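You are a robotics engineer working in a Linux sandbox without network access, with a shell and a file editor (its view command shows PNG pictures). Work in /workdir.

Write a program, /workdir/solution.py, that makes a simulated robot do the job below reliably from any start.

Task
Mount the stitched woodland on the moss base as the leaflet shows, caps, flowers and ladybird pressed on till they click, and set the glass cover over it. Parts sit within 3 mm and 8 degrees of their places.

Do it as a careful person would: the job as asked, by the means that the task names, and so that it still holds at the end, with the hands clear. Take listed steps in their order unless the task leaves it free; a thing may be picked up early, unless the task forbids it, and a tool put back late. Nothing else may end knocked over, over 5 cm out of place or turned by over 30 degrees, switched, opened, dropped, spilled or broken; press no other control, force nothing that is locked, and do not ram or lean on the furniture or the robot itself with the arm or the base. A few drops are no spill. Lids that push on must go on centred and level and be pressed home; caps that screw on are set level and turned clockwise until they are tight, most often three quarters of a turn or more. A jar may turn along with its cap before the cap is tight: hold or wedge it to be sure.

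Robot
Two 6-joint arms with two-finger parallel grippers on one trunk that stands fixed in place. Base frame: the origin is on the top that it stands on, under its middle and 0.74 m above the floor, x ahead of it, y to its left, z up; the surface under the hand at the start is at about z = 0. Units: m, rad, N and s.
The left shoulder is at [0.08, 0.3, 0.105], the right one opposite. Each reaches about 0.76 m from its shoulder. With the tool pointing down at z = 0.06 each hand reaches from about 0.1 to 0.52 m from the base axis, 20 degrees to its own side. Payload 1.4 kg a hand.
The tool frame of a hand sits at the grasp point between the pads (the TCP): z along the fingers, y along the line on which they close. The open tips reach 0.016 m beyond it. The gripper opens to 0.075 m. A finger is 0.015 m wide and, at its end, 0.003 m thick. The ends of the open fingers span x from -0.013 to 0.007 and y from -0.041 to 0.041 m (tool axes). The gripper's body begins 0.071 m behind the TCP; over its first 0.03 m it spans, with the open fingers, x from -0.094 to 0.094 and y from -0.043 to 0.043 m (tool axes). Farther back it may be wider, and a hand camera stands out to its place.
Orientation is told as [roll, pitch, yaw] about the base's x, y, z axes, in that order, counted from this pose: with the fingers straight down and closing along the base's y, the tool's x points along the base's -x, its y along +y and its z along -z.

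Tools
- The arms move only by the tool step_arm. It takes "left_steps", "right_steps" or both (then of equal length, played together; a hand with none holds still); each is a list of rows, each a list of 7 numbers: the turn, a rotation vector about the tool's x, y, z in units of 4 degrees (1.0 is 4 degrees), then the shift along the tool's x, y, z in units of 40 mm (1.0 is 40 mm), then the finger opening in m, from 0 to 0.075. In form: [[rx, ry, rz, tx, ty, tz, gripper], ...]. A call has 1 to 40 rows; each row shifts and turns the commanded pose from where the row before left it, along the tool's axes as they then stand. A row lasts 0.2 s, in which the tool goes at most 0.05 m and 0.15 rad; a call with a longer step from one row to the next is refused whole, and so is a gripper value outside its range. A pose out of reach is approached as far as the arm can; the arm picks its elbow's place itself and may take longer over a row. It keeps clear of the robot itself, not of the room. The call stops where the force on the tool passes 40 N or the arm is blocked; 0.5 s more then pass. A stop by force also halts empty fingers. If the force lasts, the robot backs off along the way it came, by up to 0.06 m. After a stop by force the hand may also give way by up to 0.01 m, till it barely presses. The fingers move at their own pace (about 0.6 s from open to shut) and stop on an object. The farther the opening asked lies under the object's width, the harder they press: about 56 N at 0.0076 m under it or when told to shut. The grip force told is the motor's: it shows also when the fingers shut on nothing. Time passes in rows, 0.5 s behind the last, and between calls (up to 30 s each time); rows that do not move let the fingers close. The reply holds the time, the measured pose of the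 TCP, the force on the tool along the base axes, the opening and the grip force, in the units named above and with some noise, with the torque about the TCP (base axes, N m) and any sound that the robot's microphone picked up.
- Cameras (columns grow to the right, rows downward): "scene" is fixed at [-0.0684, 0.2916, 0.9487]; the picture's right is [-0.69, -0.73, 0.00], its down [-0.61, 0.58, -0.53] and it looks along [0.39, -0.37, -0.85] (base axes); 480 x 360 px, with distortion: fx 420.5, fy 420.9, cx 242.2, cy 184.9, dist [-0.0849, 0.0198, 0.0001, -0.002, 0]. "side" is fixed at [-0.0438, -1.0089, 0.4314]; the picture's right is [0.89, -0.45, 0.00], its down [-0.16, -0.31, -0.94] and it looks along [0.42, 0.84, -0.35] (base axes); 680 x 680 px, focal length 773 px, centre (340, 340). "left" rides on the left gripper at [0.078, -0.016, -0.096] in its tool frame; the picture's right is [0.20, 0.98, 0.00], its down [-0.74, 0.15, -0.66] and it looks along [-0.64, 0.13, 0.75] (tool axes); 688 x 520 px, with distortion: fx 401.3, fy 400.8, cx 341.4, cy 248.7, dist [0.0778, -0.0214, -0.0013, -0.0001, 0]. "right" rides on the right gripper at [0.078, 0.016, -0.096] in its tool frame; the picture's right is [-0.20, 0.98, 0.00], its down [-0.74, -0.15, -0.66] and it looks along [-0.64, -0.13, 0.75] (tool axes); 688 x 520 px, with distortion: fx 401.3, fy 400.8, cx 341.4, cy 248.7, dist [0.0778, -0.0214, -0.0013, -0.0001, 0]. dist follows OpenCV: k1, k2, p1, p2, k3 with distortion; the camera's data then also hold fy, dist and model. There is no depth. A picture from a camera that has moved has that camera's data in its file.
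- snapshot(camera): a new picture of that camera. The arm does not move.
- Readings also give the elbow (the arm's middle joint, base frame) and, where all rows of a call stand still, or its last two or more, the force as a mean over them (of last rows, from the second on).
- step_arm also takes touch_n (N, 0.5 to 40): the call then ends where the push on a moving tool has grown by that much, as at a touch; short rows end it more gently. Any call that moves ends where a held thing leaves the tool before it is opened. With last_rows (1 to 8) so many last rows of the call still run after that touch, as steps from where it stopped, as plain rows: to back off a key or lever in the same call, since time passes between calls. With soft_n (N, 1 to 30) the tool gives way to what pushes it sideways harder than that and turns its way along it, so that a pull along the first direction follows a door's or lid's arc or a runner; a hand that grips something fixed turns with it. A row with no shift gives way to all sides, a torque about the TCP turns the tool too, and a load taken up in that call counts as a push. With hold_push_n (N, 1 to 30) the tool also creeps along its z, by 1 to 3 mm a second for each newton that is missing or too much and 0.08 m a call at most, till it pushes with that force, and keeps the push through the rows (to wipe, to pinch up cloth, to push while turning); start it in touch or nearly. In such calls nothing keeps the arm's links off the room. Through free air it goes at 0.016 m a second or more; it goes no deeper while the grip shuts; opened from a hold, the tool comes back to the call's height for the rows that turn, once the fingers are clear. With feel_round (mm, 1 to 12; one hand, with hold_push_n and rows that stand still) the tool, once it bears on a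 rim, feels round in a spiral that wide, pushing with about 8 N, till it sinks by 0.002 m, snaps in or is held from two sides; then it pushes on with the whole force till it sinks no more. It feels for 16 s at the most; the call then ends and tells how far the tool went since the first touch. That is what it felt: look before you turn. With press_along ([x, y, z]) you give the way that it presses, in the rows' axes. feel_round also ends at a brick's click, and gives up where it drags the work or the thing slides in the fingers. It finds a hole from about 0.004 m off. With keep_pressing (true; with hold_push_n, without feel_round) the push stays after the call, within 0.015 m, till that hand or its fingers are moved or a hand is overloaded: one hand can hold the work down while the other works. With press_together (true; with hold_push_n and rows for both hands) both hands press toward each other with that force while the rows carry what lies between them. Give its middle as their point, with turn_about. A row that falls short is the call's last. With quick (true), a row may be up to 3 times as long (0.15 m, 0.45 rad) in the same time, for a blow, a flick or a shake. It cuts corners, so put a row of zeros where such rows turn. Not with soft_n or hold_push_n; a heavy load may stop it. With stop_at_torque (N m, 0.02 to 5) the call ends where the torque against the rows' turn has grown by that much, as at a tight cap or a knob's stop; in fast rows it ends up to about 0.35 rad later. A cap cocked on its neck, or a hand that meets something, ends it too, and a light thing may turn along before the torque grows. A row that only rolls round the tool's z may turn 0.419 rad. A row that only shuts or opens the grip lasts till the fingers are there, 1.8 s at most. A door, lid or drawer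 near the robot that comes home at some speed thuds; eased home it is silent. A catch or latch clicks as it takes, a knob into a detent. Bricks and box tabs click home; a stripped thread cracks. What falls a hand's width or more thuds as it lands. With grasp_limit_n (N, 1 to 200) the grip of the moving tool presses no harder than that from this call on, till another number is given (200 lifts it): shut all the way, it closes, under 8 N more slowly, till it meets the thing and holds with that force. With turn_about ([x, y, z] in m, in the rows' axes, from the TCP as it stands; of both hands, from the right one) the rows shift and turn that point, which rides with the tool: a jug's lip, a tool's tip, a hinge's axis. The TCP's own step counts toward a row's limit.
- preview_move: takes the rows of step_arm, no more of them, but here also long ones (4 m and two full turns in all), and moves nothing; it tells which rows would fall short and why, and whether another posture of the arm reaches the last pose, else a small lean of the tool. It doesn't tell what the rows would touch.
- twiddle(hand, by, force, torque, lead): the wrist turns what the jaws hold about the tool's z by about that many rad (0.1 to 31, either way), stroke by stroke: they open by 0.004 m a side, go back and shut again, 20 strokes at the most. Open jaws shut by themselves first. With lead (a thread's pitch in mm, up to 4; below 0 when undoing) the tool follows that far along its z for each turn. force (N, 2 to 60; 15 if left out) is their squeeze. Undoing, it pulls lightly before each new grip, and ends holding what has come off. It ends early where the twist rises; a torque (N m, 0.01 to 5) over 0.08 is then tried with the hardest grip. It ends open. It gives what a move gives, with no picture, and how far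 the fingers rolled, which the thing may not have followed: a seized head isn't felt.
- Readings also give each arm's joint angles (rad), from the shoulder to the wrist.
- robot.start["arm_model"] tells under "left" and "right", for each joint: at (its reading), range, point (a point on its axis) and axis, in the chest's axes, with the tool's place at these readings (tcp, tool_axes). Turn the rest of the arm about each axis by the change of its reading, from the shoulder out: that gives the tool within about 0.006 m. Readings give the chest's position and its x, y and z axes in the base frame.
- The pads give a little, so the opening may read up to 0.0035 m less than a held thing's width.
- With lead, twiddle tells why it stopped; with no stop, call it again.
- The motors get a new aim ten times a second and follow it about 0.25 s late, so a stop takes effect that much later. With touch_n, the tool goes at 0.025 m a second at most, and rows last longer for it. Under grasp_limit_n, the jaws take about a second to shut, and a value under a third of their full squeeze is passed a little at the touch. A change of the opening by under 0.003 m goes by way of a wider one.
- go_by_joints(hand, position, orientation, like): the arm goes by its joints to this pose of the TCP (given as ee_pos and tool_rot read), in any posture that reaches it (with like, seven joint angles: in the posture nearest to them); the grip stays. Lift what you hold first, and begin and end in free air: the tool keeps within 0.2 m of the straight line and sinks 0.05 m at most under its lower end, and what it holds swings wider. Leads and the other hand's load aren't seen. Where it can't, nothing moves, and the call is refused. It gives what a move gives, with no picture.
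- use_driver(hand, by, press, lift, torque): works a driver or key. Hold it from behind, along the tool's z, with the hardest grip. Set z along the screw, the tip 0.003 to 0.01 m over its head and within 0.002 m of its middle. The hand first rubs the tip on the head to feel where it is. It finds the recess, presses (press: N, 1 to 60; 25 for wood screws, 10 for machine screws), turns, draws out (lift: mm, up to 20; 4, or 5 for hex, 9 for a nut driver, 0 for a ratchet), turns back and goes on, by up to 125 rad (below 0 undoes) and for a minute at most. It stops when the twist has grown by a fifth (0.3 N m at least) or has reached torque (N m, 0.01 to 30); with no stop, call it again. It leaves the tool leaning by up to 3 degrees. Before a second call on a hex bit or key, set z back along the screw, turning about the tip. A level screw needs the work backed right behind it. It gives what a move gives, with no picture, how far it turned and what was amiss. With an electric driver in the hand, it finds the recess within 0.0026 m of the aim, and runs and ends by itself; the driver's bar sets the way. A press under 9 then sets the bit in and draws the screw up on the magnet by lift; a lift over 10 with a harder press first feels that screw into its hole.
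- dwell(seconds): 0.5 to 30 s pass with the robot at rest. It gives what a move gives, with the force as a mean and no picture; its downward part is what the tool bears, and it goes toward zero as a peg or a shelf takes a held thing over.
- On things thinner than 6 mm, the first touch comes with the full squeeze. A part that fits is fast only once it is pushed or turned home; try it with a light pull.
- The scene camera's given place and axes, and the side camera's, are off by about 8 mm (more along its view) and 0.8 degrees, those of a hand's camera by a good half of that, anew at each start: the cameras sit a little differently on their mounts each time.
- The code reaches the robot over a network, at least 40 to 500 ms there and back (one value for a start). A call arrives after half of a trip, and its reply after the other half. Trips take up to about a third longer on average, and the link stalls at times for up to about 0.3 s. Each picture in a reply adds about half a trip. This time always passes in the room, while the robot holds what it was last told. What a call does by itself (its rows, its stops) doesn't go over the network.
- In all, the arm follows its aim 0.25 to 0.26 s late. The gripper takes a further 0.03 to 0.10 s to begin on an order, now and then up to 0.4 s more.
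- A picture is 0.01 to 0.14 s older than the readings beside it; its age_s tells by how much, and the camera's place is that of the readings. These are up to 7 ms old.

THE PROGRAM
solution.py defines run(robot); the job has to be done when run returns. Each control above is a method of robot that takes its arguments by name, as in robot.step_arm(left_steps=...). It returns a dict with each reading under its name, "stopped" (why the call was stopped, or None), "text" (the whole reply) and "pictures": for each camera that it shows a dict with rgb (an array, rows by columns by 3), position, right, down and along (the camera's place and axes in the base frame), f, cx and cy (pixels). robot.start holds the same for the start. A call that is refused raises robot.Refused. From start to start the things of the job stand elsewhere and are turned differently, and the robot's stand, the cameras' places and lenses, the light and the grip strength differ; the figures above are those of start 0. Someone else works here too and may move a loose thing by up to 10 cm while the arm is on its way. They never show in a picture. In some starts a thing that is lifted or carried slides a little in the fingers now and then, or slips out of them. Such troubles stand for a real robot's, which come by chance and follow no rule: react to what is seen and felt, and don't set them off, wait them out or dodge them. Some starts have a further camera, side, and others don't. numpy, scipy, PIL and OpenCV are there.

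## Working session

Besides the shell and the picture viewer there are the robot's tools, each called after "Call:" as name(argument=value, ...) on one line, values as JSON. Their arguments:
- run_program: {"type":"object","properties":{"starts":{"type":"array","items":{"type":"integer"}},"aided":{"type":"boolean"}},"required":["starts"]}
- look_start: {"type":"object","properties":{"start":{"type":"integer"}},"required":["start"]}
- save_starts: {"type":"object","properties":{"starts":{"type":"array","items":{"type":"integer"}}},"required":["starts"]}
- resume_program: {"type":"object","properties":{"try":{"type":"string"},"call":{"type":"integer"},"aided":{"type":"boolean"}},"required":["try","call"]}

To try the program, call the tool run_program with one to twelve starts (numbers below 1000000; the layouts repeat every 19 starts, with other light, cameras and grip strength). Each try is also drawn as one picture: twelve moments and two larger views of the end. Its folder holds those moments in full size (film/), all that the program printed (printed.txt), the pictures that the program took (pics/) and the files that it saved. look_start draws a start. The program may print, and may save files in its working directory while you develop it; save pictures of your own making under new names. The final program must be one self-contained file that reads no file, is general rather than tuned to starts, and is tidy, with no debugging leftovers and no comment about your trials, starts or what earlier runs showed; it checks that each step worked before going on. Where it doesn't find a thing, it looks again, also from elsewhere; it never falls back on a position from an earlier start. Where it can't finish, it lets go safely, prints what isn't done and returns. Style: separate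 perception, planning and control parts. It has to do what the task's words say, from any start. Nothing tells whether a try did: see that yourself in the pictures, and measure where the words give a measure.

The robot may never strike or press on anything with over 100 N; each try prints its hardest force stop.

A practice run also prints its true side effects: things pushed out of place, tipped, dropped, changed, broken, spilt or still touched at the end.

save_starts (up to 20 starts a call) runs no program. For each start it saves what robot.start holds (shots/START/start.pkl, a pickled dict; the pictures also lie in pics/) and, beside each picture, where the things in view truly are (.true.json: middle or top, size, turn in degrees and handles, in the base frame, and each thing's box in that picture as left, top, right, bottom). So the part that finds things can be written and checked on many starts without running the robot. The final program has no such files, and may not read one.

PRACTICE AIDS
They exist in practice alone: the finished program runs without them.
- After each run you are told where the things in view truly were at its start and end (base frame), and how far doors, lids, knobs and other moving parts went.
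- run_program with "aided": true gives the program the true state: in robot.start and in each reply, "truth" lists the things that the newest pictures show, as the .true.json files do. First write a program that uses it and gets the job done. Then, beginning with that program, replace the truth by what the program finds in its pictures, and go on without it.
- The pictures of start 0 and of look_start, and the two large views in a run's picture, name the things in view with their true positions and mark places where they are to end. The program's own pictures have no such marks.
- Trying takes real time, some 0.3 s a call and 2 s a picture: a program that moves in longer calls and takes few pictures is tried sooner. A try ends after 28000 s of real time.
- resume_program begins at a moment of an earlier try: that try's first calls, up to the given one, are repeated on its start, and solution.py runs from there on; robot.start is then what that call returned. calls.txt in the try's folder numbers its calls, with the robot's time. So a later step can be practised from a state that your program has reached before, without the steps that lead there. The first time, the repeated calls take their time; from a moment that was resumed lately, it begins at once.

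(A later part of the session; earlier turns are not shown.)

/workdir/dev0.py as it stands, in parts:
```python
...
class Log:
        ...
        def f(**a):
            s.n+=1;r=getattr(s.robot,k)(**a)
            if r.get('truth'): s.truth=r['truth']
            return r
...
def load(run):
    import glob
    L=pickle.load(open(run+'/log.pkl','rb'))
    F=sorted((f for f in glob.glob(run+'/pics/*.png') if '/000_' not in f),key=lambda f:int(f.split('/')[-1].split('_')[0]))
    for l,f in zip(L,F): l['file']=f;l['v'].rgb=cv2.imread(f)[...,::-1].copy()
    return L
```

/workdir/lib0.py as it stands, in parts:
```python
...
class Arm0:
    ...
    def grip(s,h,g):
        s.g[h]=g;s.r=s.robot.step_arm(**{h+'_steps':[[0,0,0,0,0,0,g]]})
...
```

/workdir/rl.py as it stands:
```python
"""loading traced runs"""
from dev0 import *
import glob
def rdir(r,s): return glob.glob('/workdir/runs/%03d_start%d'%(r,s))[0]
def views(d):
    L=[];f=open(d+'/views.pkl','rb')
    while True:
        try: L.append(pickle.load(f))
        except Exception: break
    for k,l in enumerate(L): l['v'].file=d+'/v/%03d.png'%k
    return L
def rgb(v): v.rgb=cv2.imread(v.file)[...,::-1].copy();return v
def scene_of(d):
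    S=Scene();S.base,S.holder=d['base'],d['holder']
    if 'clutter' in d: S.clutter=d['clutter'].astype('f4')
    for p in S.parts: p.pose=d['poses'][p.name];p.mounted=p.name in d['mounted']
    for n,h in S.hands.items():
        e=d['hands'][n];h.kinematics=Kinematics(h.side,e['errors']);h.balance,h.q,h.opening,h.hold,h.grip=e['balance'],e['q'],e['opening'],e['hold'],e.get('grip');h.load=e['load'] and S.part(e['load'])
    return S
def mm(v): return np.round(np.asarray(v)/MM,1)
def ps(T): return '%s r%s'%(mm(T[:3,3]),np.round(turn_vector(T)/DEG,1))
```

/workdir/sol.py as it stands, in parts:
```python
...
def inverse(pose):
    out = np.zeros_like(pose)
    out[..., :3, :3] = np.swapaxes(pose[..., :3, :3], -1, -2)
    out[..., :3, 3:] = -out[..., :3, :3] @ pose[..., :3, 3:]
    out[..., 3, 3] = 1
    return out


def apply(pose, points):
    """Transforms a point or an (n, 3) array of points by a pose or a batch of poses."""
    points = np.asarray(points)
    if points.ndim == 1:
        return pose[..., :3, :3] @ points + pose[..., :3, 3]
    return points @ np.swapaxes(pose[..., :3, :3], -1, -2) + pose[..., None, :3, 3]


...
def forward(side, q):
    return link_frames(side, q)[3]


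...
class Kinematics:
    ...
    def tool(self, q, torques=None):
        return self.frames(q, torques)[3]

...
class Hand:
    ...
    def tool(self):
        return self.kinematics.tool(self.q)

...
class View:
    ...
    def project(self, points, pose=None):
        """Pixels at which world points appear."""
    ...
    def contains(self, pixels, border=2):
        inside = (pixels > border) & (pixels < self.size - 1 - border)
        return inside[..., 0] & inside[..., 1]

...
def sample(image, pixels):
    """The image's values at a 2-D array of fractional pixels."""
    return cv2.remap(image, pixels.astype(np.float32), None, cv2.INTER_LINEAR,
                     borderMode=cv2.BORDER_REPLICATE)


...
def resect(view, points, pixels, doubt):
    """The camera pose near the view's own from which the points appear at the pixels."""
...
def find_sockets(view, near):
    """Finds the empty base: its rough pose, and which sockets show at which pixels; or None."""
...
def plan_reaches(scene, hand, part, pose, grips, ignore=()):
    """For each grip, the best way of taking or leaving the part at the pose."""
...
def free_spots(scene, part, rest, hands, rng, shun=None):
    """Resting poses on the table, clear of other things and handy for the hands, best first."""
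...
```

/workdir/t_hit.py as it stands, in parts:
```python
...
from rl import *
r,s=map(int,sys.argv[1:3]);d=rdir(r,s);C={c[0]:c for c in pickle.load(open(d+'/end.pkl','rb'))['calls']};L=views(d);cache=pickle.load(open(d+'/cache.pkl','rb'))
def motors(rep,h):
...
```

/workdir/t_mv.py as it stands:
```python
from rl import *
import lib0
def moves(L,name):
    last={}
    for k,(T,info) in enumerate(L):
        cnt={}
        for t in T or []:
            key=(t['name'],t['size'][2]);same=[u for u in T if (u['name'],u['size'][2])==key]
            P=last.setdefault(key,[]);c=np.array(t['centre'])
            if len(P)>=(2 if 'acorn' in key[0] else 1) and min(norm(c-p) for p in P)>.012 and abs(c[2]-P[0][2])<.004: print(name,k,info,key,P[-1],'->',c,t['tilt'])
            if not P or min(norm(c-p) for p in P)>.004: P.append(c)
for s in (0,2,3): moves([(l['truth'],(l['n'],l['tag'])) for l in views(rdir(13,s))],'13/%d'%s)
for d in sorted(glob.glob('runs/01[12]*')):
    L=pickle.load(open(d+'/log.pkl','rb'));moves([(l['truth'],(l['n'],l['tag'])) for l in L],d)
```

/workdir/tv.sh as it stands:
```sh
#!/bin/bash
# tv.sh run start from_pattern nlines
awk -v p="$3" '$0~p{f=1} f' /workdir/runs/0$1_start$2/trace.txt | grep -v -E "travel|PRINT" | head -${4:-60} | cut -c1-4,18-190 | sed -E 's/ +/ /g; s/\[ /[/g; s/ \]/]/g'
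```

View /workdir/v/a.png

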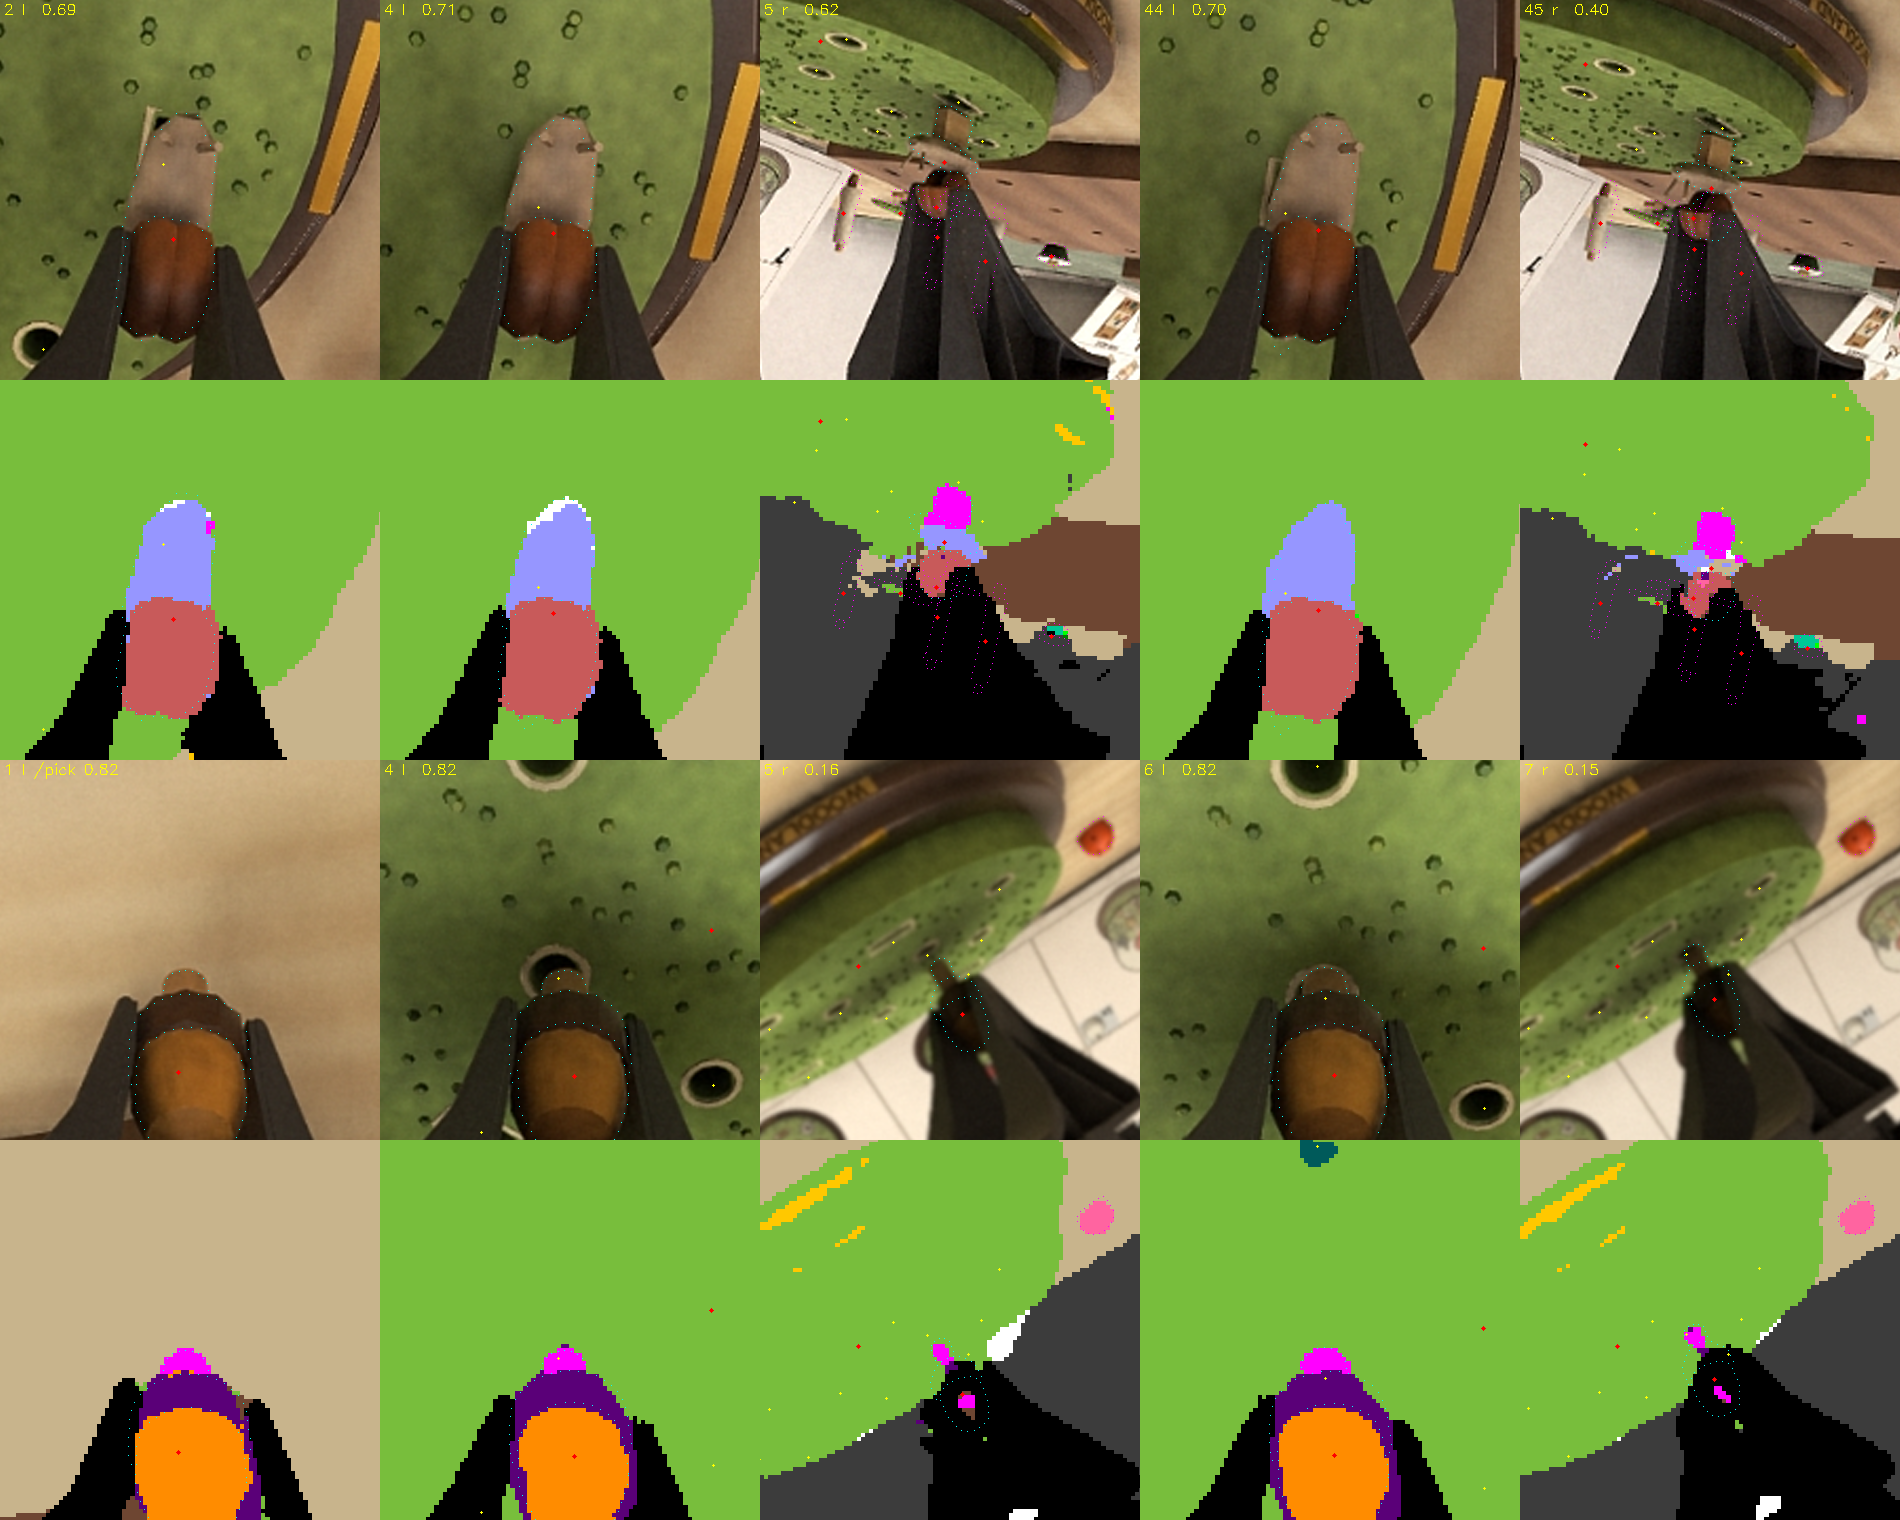

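```bash
cd /workdir; cat > t_slide.py <<'E'
from rl import *
out=[]
for d in sorted(glob.glob('runs/01[3-9]_start*')+glob.glob('runs/02*_start*')):
    if not os.path.exists(d+'/views.pkl') or int(d[5:8])<int(sys.argv[1]): continue
    L=views(d);last={}
    for k,l in enumerate(L):
        v=l['v'];e=l['state']['hands'][v.hand]
        if not e['load'] or not os.path.exists(v.file): last.pop(v.hand,None);continue
        S=scene_of(l['state']);h=S.hands[v.hand]
        if v.hand in last and last[v.hand][0]==e['load'] and not l['tag'].endswith('pick'):
            _,k0,a,m,box=last[v.hand];b=cv2.imread(v.file).astype('f4');x0,y0,x1,y1=box
            if m.sum()>50:
                R=20;sc=cv2.matchTemplate(b[y0-R:y1+R,x0-R:x1+R],a[y0:y1,x0:x1],cv2.TM_CCOEFF_NORMED,mask=m[y0:y1,x0:x1]);j,i=np.unravel_index(np.nanargmax(sc),sc.shape)
                if max(abs(i-R),abs(j-R))>1 and sc[j,i]>sc[R,R]+.05: print(d[5:],e['load'],k0,k,l['tag'][-20:],(i-R,j-R),'%.2f %.2f'%(sc[j,i],sc[R,R]));out+=[a[60:300,224:464],b[60:300,224:464]]
        a=cv2.imread(v.file).astype('f4');m=np.zeros((520,688),np.uint8)
        for _,c in h.load.shape.pieces: cv2.fillConvexPoly(m,cv2.convexHull(np.clip(v.project(apply(h.hold,c),h.kinematics.mount),-999,1999).astype('i4')),1)
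        m=cv2.erode(m,np.ones((5,5)));m[:21]=0;m[-21:]=0;m[:,:21]=0;m[:,-21:]=0;x,y,w,hh=cv2.boundingRect(m);last[v.hand]=(e['load'],k,a,m,(x,y,x+w,y+hh))
out=out[:32];out+=[out[0]*0]*(-len(out)%8);cv2.imwrite('v/a.png',np.vstack([np.hstack(out[i:i+8]) for i in range(0,len(out),8)]))
E
timeout 500 python3 t_slide.py 13
```

```text
013_start0 outer acorn 84 86 /mount (np.int64(-4), np.int64(2)) 0.80 0.60
013_start0 outer acorn 92 94 /mount (np.int64(4), np.int64(0)) 0.84 0.72
013_start0 outer acorn 102 104 /mount (np.int64(-2), np.int64(0)) 0.91 0.85
013_start0 outer acorn 273 275 /mount (np.int64(4), np.int64(0)) 0.82 0.73
013_start0 outer acorn 275 277 /mount (np.int64(-5), np.int64(1)) 0.76 0.67
013_start0 outer acorn 277 279 /mount (np.int64(4), np.int64(0)) 0.82 0.73
013_start0 tall fern 285 286 /hand_over (np.int64(4), np.int64(0)) 0.73 0.62
013_start0 outer acorn 283 287 /hand_over (np.int64(-20), np.int64(20)) 0.43 -0.15
013_start0 tall fern 299 304 /hand_over (np.int64(-18), np.int64(-20)) -0.01 -0.09
013_start0 tall fern 304 306 /hand_over (np.int64(-20), np.int64(20)) 0.78 0.17
013_start0 tall fern 306 308 /hand_over (np.int64(4), np.int64(6)) 0.85 0.69
013_start0 tall fern 308 310 /hand_over (np.int64(-20), np.int64(-20)) 0.50 0.29
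013_start0 tall fern 310 312 /hand_over (np.int64(20), np.int64(11)) 0.44 0.07
013_start0 tall fern 312 314 /hand_over (np.int64(13), np.int64(18)) 0.78 0.41
013_start0 tall stem 350 360 /hand_over (np.int64(-13), np.int64(-20)) 0.33 -0.10
013_start0 yellow cap 359 361 /hand_over (np.int64(-17), np.int64(16)) 0.57 0.48
013_start0 tall stem 360 363 /hand_over (np.int64(-7), np.int64(-5)) 0.35 0.10
013_start0 brown cap 391 393 /mount (np.int64(-20), np.int64(-20)) 0.13 -0.28
013_start0 brown cap 393 395 /mount (np.int64(-2), np.int64(16)) 0.13 -0.30
013_start0 brown cap 397 402 /mount (np.int64(-20), np.int64(10)) 0.43 -0.02
013_start0 brown cap 402 404 /mount (np.int64(-3), np.int64(17)) 0.28 -0.00
013_start0 brown cap 406 408 /mount (np.int64(0), np.int64(17)) 0.31 -0.15
013_start2 inner acorn 64 66 /mount (np.int64(-2), np.int64(2)) 0.88 0.82
013_start2 tall fern 311 312 /hand_over (np.int64(-8), np.int64(-9)) 0.79 0.67
013_start2 short fern 395 396 /hand_over (np.int64(3), np.int64(-11)) 0.70 0.57
013_start2 tall fern 389 397 /hand_over (np.int64(20), np.int64(20)) 0.03 -0.29
013_start3 outer acorn 154 156 /mount (np.int64(0), np.int64(-5)) 0.86 0.79
013_start3 snail 186 188 /hand_over (np.int64(1), np.int64(-10)) 0.78 0.44
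013_start3 tall fern 431 433 /hand_over (np.int64(-5), np.int64(2)) 0.66 0.50
013_start3 tall fern 452 457 /hand_over (np.int64(20), np.int64(-16)) -0.04 -0.17
013_start3 short fern 458 459 /mount (np.int64(1), np.int64(6)) 0.67 0.62
014_start15 red cap 51 53 /mount/try_seat (np.int64(2), np.int64(11)) 0.55 0.46
014_start15 white flower 113 115 /hand_over (np.int64(20), np.int64(-4)) 0.34 0.14
014_start9 white flower 66 67 /mount/try_seat (np.int64(0), np.int64(2)) 0.89 0.78[ WARN:0@71.233] global loadsave.cpp:1063 imwrite_ Unsupported depth image for selected encoder is fallbacked to CV_8U.
```

```bash
cd /workdir; cat > t_ctr.py <<'E'
from rl import *
R=[]
for s in (0,2,8,9,10,15):
    d=rdir(14,s);L=views(d);c=pickle.load(open(d+'/cache.pkl','rb'));S=scene_of(c);A=[];b=[];n=0
    for l in L:
        if 'calibrate' not in l['tag']: continue
        v=rgb(l['v']);h=S.hands[v.hand];v.pose=h.kinematics.tool(v.q)@h.kinematics.mount;f=find_sockets(v,S.base[:3,3])
        if not f: continue
        v.pose=resect(v,apply(S.base,SOCKETS[f[1]]),f[2],1.);an=np.arange(120)*np.pi/60;u=np.c_[np.cos(an),np.sin(an),0*an];r=np.arange(80,100,.25)*MM
        px=v.project(apply(S.base,(u[:,None]*r[:,None])));im=sample(v.rgb.astype('f4'),px);g=im[...,1]-im[...,0]*.8-im[...,2]*.3
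        e=apply(inverse(S.base),v.eye);far=(u@e<.075)&v.contains(px).all(1)&(g[:,:12].min(1)>12)&(g[:,-8:].max(1)<6)
        k=np.argmax(g<(g[:,:12].mean(1)+g[:,-8:].mean(1))[:,None]/2,1);A.append(np.c_[u[far,:2],np.ones(far.sum())]);b.append(r[k][far]/MM);n+=1
    A=np.vstack(A);b=np.concatenate(b);w=np.ones(len(b))
    for _ in range(5): x=np.linalg.lstsq(A*w[:,None],b*w,rcond=None)[0];w=1/np.sqrt(1+((b-A@x)/.5)**2)
    print(s,n,len(b),x,np.median(abs(b-A@x)))
E
timeout 500 python3 t_ctr.py
```

```text
0 12 527 [-2.749  0.267 87.532] 0.34487012825938734
2 12 460 [-2.006  0.383 87.8  ] 0.3783793469075505
8 15 1108 [-2.39   0.738 87.52 ] 0.5280705870004283
9 8 520 [-2.722  0.516 87.609] 0.4478866233795529
10 7 425 [-2.668  0.411 87.428] 0.4915014230658272
15 8 586 [-1.902  0.774 87.394] 0.346425875208638
```

View /workdir/v/a.png

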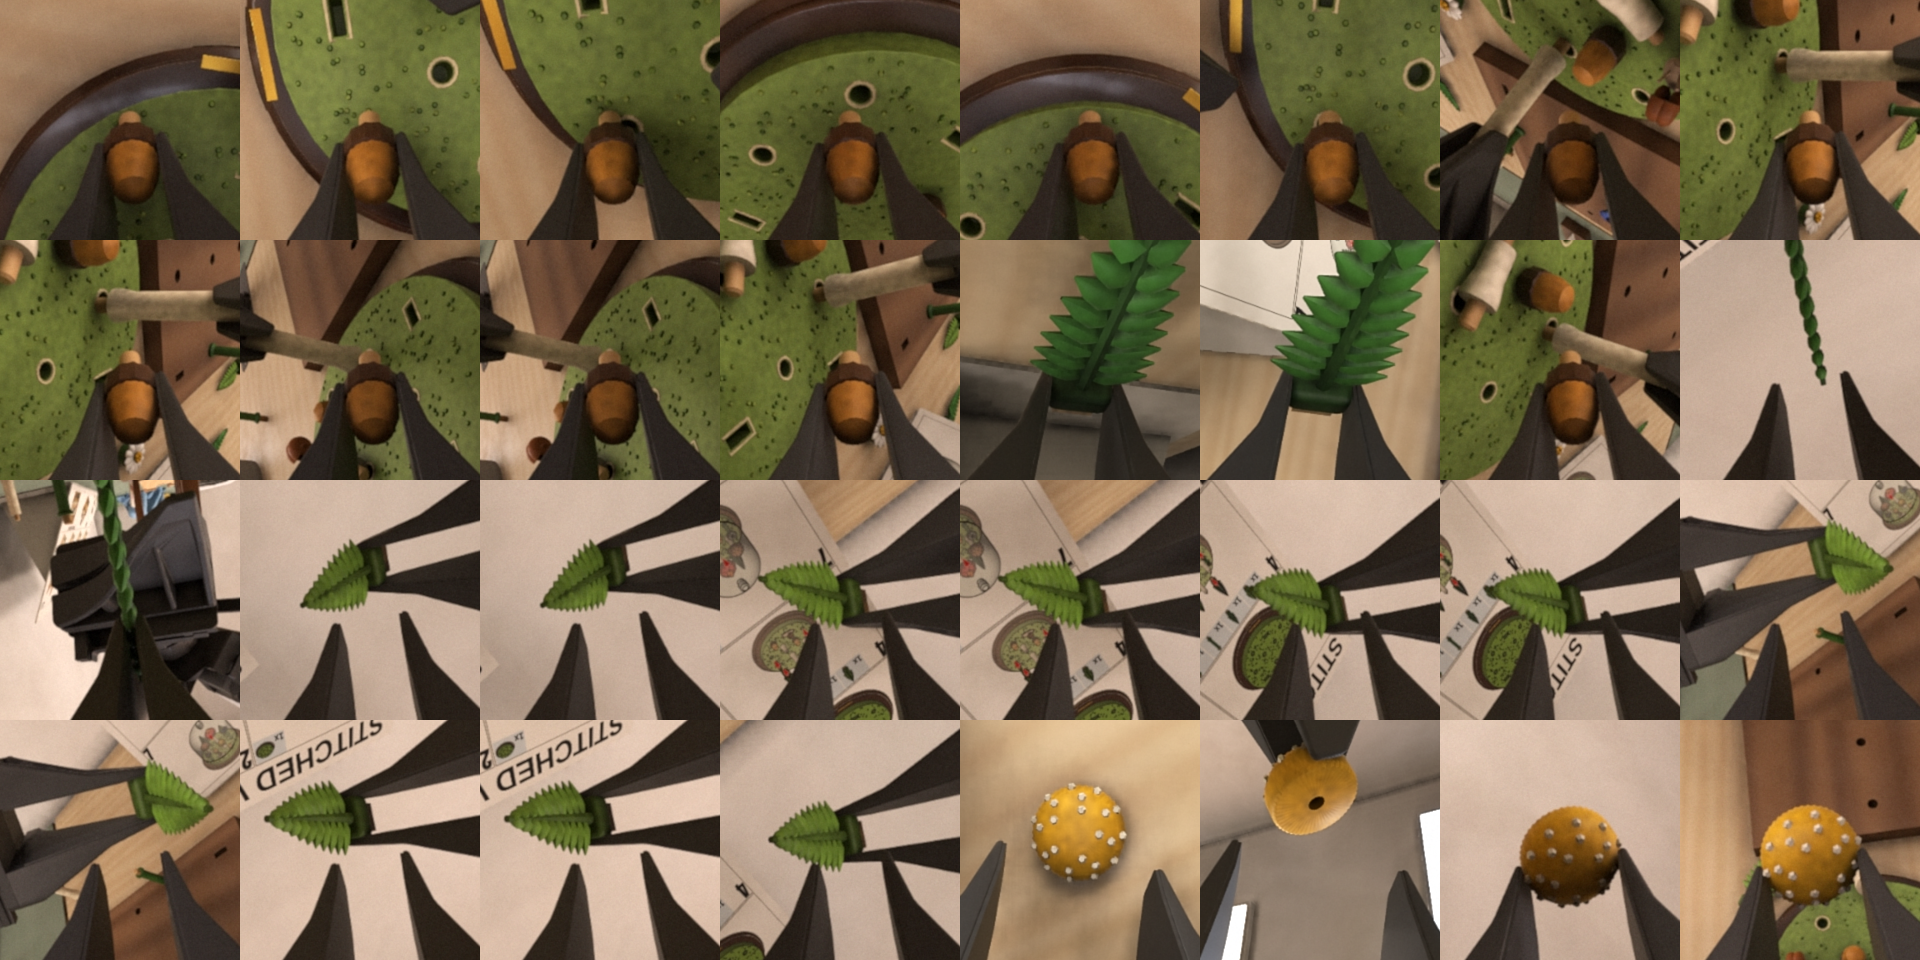

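```bash
cd /workdir; cat t_mv.py | head -5; cat > t_mv2.py <<'E'
from rl import *
for d in sorted(glob.glob('runs/0*_start*')):
    if not os.path.exists(d+'/views.pkl') or int(d[5:8])<int(sys.argv[1]): continue
    L=views(d);last={};n=0
    for k,l in enumerate(L):
        for t in l['truth'] or []:
            if t['name'] in('stitched acorn','flower head'): continue
            key=(t['name'],round(t['size'][2],3));c=np.array(t['centre'])
            if key in last:
                k0,c0,til=last[key]
                if .012<norm(c-c0)<.11 and abs(c[2]-c0[2])<.002 and til==t['tilt'] and n<2 and c[2]-t['size'][2]/2<.003:
                    n+=1;H=[(h,[np.round(forward(SIDES[h],L[j]['state']['hands'][h]['q'])[:3,3]-c0,2) for j in(k0,k)]) for h in SIDES];h=min(H,key=lambda h:norm(h[1][1]))
                    print(d[5:],key,k0,k,l['tag'][-18:],mm(c-c0)[:2],h[0],h[1][1])
            last[key]=(k,c,t['tilt'])
    if not n: print(d[5:],'-',len(L))
E
timeout 300 python3 t_mv2.py 11; tail -2 tmp/chain2.log
```

```text
from rl import *
import lib0
def moves(L,name):
    last={}
    for k,(T,info) in enumerate(L):
013_start0 ('toadstool cap', 0.018) 345 346 /pick [-43.  44.] left [0.01 0.01 0.04]
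013_start2 ('glass cover', 0.181) 85 86 /mount [ 60. -36.] right [ 0.05  0.27 -0.  ]
013_start3 - 820
014_start0 ('tall fern', 0.099) 106 107 /recover/seek [-39.  -8.] left [-0.07  0.05  0.16]
014_start10 - 85
014_start15 - 118
014_start2 - 81
014_start8 - 63
014_start9 - 94
015_start10 - 161
015_start15 ('stitched snail', 0.036) 93 94 /recover/seek [18. -5.] left [0.   0.04 0.11]
015_start2 - 141
015_start8 - 114
5000 896 0.2096
5250 942 0.2065
```

```bash
cd /workdir; grep -c "no place" runs/014*/trace.txt; cat > t_pa.py <<'E'
from rl import *
for s in (0,2,8,9,10,15):
    d=rdir(14,s);e=pickle.load(open(d+'/end.pkl','rb'))['state'];e['clutter']=pickle.load(open(d+'/cache.pkl','rb'))['clutter'];S=scene_of(e);S.sought=[]
    for h in S.hands.values():
        if h.load:
            print(s,h.name,h.load.name,ps(h.hold),h.grip.width,ps(inverse(h.grip.pose)))
            for rest in h.load.shape.rests:
                sp=free_spots(S,h.load,rest,[h],np.random.default_rng(0));g=replace(h.grip,pose=inverse(h.hold))
                print('  ',len(sp),[round(plan_reaches(S,h,h.load,p,[g])[0].cost,1) for p in sp[:8]])
E
timeout 200 python3 t_pa.py 2>&1 | sed 's/np.float64//g'
```

```text
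runs/014_start0/trace.txt:0
runs/014_start10/trace.txt:117
runs/014_start15/trace.txt:0
runs/014_start2/trace.txt:112
runs/014_start8/trace.txt:117
runs/014_start9/trace.txt:3
2 right tall stalk [ 0.8 -0.2  7. ] r[ 12.3 -13.7 -89.4] 0.008 [1.4 0.  7.2] r[ 15.7 -15.7 -89. ]
   398 [inf, inf, inf, inf, inf, inf, inf, inf]
   263 [inf, inf, inf, inf, inf, inf, inf, inf]
8 right tall stalk [0.4 0.  7.9] r[ 15.7 -15.7 -89. ] 0.008 [1.4 0.  7.2] r[ 15.7 -15.7 -89. ]
   397 [inf, inf, inf, inf, inf, inf, inf, inf]
   258 [inf, inf, inf, inf, inf, inf, inf, inf]
10 right red cap [5.5 0.4 9.4] r[  2.1 170.8  -1.3] 0.052000000000000005 [-1.2  0.  17.9] r[  0. 170.   0.]
   203 [inf, inf, inf, inf, inf, inf, inf, inf]
   242 [inf, inf, inf, inf, inf, inf, inf, inf]
   206 [inf, inf, inf, inf, inf, inf, inf, inf]
```

```bash
cd /workdir; cat sv.py sv2.py dry.py; tail -2 tmp/chain2.log; ./tv.sh 14 10 "plan cover" 40 | cut -c1-170; grep -l "plan cover" runs/014*/trace.txt
```

```text
"""sv.py run starts : redo the survey's part search on saved views and compare with the truth"""
from rl import *
from tt import *
import sol,hashlib
def survey_views(r,s):
    d=rdir(r,s);C=pickle.load(open(d+'/cache.pkl','rb'));S=scene_of(C);L=[l for l in views(d) if 'survey' in l['tag']]
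    f='/workdir/tmp/seg_%d_%d_%s.pkl'%(r,s,hashlib.md5(sol.segmenter_layers()[0][0].tobytes()).hexdigest()[:6]);old=pickle.loads(zlib.decompress(open(f,'rb').read())) if os.path.exists(f) else None
    for k,l in enumerate(L):
        v=l['v'];h=S.hands[v.hand];v.balance=h.balance;v.pose=h.kinematics.tool(v.q)@h.kinematics.mount;v.k=k
        if old: v.segments=old[k]
        else: v.__dict__.pop('segments',0);rgb(v).shed()
    if not old: open(f,'wb').write(zlib.compress(pickle.dumps([l['v'].segments for l in L]),1))
    return S,[l['v'] for l in L],L
def truths(L):
    T={}
    for l in L[-6:]:
        for t in l['truth'] or []: T[t['name'],tuple(np.round(t['centre'],2))]=t
    return list(T.values())
if __name__=='__main__':
  r=int(sys.argv[1])
  for s in map(int,sys.argv[2:]):
    S,V,L=survey_views(r,s);T=truths(L);W=true_base(T)@inverse(S.base);t0=time.process_time()
    for p in S.parts: p.pose=None
    find_parts(S,S.parts,V);print(s,len(V),'cpu %.0f'%(time.process_time()-t0),end=': ')
    for p in S.parts:
        if p.pose is None: print(p.name,'MISSING',end='; ');continue
        t=true_of(T,p,apply(W,p.middle));a=agreement(S.exposed(p.shape,p.pose),clearest_views(V,p.shape,p.pose,6),p.pose);tilt=np.arccos(p.pose[2,2].clip(-1,1))/DEG
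        e=mm(apply(W,p.middle)-t['centre']) if t else np.zeros(3)
        if a<.62 or norm(e)>4.5 or abs(tilt-(t['tilt'] if t else 0))>7: print(p.name,'%.2f'%a,e.round(),'tilt %d/%s'%(tilt,t and t['tilt']),end='; ')
    print(flush=True)
"""sv2.py run start part : candidates, and tiles at the true place"""
from sv import *
from ov import tile
r,s=map(int,sys.argv[1:3]);S,V,L=survey_views(r,s);T=truths(L);W=true_base(T)@inverse(S.base);rows=[]
for name in sys.argv[3:]:
    p=S.part(name);sh=p.shape;print(name,[t['centre'] for t in T if abs(t['size'][2]-sh.height)<.0009])
    for g in [guess_cover(V)] if name=='cover' else guess_poses(S,sh,V,6):
        some=clearest_views(V,sh,g,6);e=S.exposed(sh,g);f=fit_pose(e,some,g,STANDING if g[2,2]>.9 else LYING)
        print('  ',mm(apply(W@g,sh.middle)),'%.1f'%g[2,2],'->',mm(apply(W@f,sh.middle)),'%.2f'%f[2,2],'%.2f'%agreement(e,some,f),[(v.k,int(100*agreement(e,[v],f))) for v in some])
    t=[t for t in T if abs(t['size'][2]-sh.height)<.0009]
    g=shift(apply(inverse(W),np.array(t[0]['centre']))-sh.middle) if t else p.pose;some=clearest_views(V,sh,g,7);f=fit_pose(S.exposed(sh,g),some,g,STANDING);print('  true',mm(f[:3,3]-g[:3,3]),agreement(S.exposed(sh,g),some,f))
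    rows.append(np.hstack([tile(v,sh,f,260) for v in (some*7)[:7]]))
cv2.imwrite('v/a.png',np.vstack(rows))
"""logic dry run: kinematic robot with dead band, perception stubbed by truth"""
import sys,os
os.makedirs('/workdir/tmp/999_start0',exist_ok=True);os.chdir('/workdir/tmp/999_start0');sys.path.insert(0,'/workdir')
for f in('trace.txt','views.pkl'):
    if os.path.exists(f): os.remove(f)
from devrun import *
from t_route import getscene
import fake
class Sim(fake.Fake):
    def __init__(s):
        s.q={h:np.array([0,.433,1.33,1.386,0,0]) for h in SIDES};s.t=0;s.pics=0;s.calls=0;super().__init__();s.C={h:T.copy() for h,T in s.T.items()}
    def step_arm(s,**k):
        s.calls+=1;s.t+=.8;job=ST['job']
        for h in SIDES:
            arm=job.arms.of[job.scene.hands[h]]
            for r in k.get(h+'_steps',[]):
                r=np.array(r);assert norm(r[:3])*4*DEG<=.15 and norm(r[3:6])*.04<=.05,r
                s.C[h]=s.C[h]@shift(r[3:6]*.04)@turn(r[:3]*4*DEG);s.t+=.2
                a=backward(SIDES[h],s.C[h]);q=s.q[h]
                if not(np.all(a>JOINT_LOW-.03) and np.all(a<JOINT_HIGH+.03)): print('LIMIT',a,ST['tag'])
                s.q[h]=np.clip(q,a-arm.lead(q,1),a-arm.lead(q,-1));s.T[h]=forward(SIDES[h],s.q[h])
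                if r[6]>0: s.g[h]=r[6]
                elif arm.hand.load is None: s.g[h]=ST.pop('width',0)
        r=s.rep();r.update(text='left_click',left_contact_force=0,right_contact_force=0);return r
    def go_by_joints(s,hand,position,orientation,like):
        r,p,y=orientation;s.C[hand]=shift(position)@turn_z(y)@turn_y(p)@turn_x(r)@TOOL_DOWN;return s.step_arm(**{hand+'_steps':[[0]*6+[ST['job'].arms.of[ST['job'].scene.hands[hand]].fingers]]})
    def snapshot(s,camera): s.pics+=1;return super().snapshot(camera)
_co=Handler.close_on
def co(s,arm,part,grip,*a): ST['width']=grip.width-MM;return _co(s,arm,part,grip,*a)
Handler.close_on=co
Arm.strain=lambda s,q,f:np.zeros(6)
_cs=Fitter.check_seated
sol.fit_pose=lambda sh,v,g,*a:g;sol.agreement=lambda *a:.9;sol.locate_base=lambda v,g,m:g
def survey(s):
    T=getscene(ST['layout']);S=s.scene;S.set_clutter(unknown_clutter())
    for arm in s.arms: arm.follow([arm.aim-[0,.5,.05,0,0,0]]);s.arms.park(arm)
    S.base,S.holder,S.clutter,S.sought=T.base,T.holder,T.clutter,[]
    for p,t in zip(S.parts,T.parts): p.pose=t.pose
    for h in SIDES: S.hands[h].kinematics=T.hands[h].kinematics
Watcher.survey=survey
def pr(*a):
    print(*a);ST['sb']+=1
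    if ST['sb']>8: raise Cap()
sol.print=pr
for n in map(int,sys.argv[1:]):
    ST.update(layout=n,sb=0,save=False,views=[]);r=Sim();t=time.process_time();print('== layout',n);wrap_run(r,cap=1e9)
    print('sim %.0f s, %d calls, %d pics, cpu %.0f, wall est %.0f min'%(r.t,r.calls,r.pics,time.process_time()-t,(r.t+.3*r.calls+2.4*r.pics+2*(time.process_time()-t))/60),flush=True)
5250 942 0.2065
5500 987 0.2004
runs/014_start9/trace.txt
```

```bash
cd /workdir; ./tv.sh 14 9 "plan cover" 30 | cut -c1-170; K=$(grep -A30 "plan cover" runs/014_start9/trace.txt | grep -o "#[0-9]*" | tr -d '#' | head -4); FULL=1 SEG=1 N=470 timeout 100 python3 vw.py 14 9 $K
```

```text
 273 plan cover cost 2.0 right 27/164/-50 pick 
 273 > pick ('right', 'cover', '[224.3 -483.7 -1.3] r[0.1 -0.3 11.5]')
 276 look right #84
 276 X pick Lost the cover is not where it was
 276 > recover the cover is not where it was
 276 > seek ['cover']
 278 look left #85
 280 look left #86
 282 look right #87
 282 = [('cover', '[225.1 -484.7 -4.2] r[-0.4 0.4 -17.4]')]
 282 seated False cover [338.3 -24.2 -26.] r[-0.6 -0.2 0.] T tilt 0
 282 plan cover cost 2.2 right 27/164/-50 pick 
 282 > pick ('right', 'cover', '[225.1 -484.7 -4.2] r[-0.4 0.4 -17.4]')
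 285 look right #88
 285 confirm [0.1 -3.9 0.8] r[0.2 -0. -0.2]
 285 > close_on ('right', 'cover', '27/164/-50')
 286 glide miss [-1.5 -3.3 0.2] F[-2.7 -1. 2.] w40.4 
 288 settle miss [0.3 -0.6 -0.5]
 289 = F[-0.9 1.4 0.5] w27.2
 290 glide miss [-2.8 -0.1 -7.6] F[-0.7 1.2 -10.5] w27.2 
 291 look right #89
 291 X pick Slipped the cover has slipped in the right hand
 291 > recover the cover has slipped in the right hand
 292 > put_away right
 292 > set_down right
 294 glide miss [-4.4 0.8 -6.9] F[1.8 -1.9 -1.3] w27.2 off [338.5 30. -22.6]
 295 dip 3.4 F[-1.9 2.1 -1.7] w27.2 off [340.4 31.9 -23.5]
 295 > let_go right
 296 relax off [340.9 31.2 -23.8]
 298 glide miss [-0. -4.8 0.5] F[2.2 0.6 -2.5] w40.2 
```

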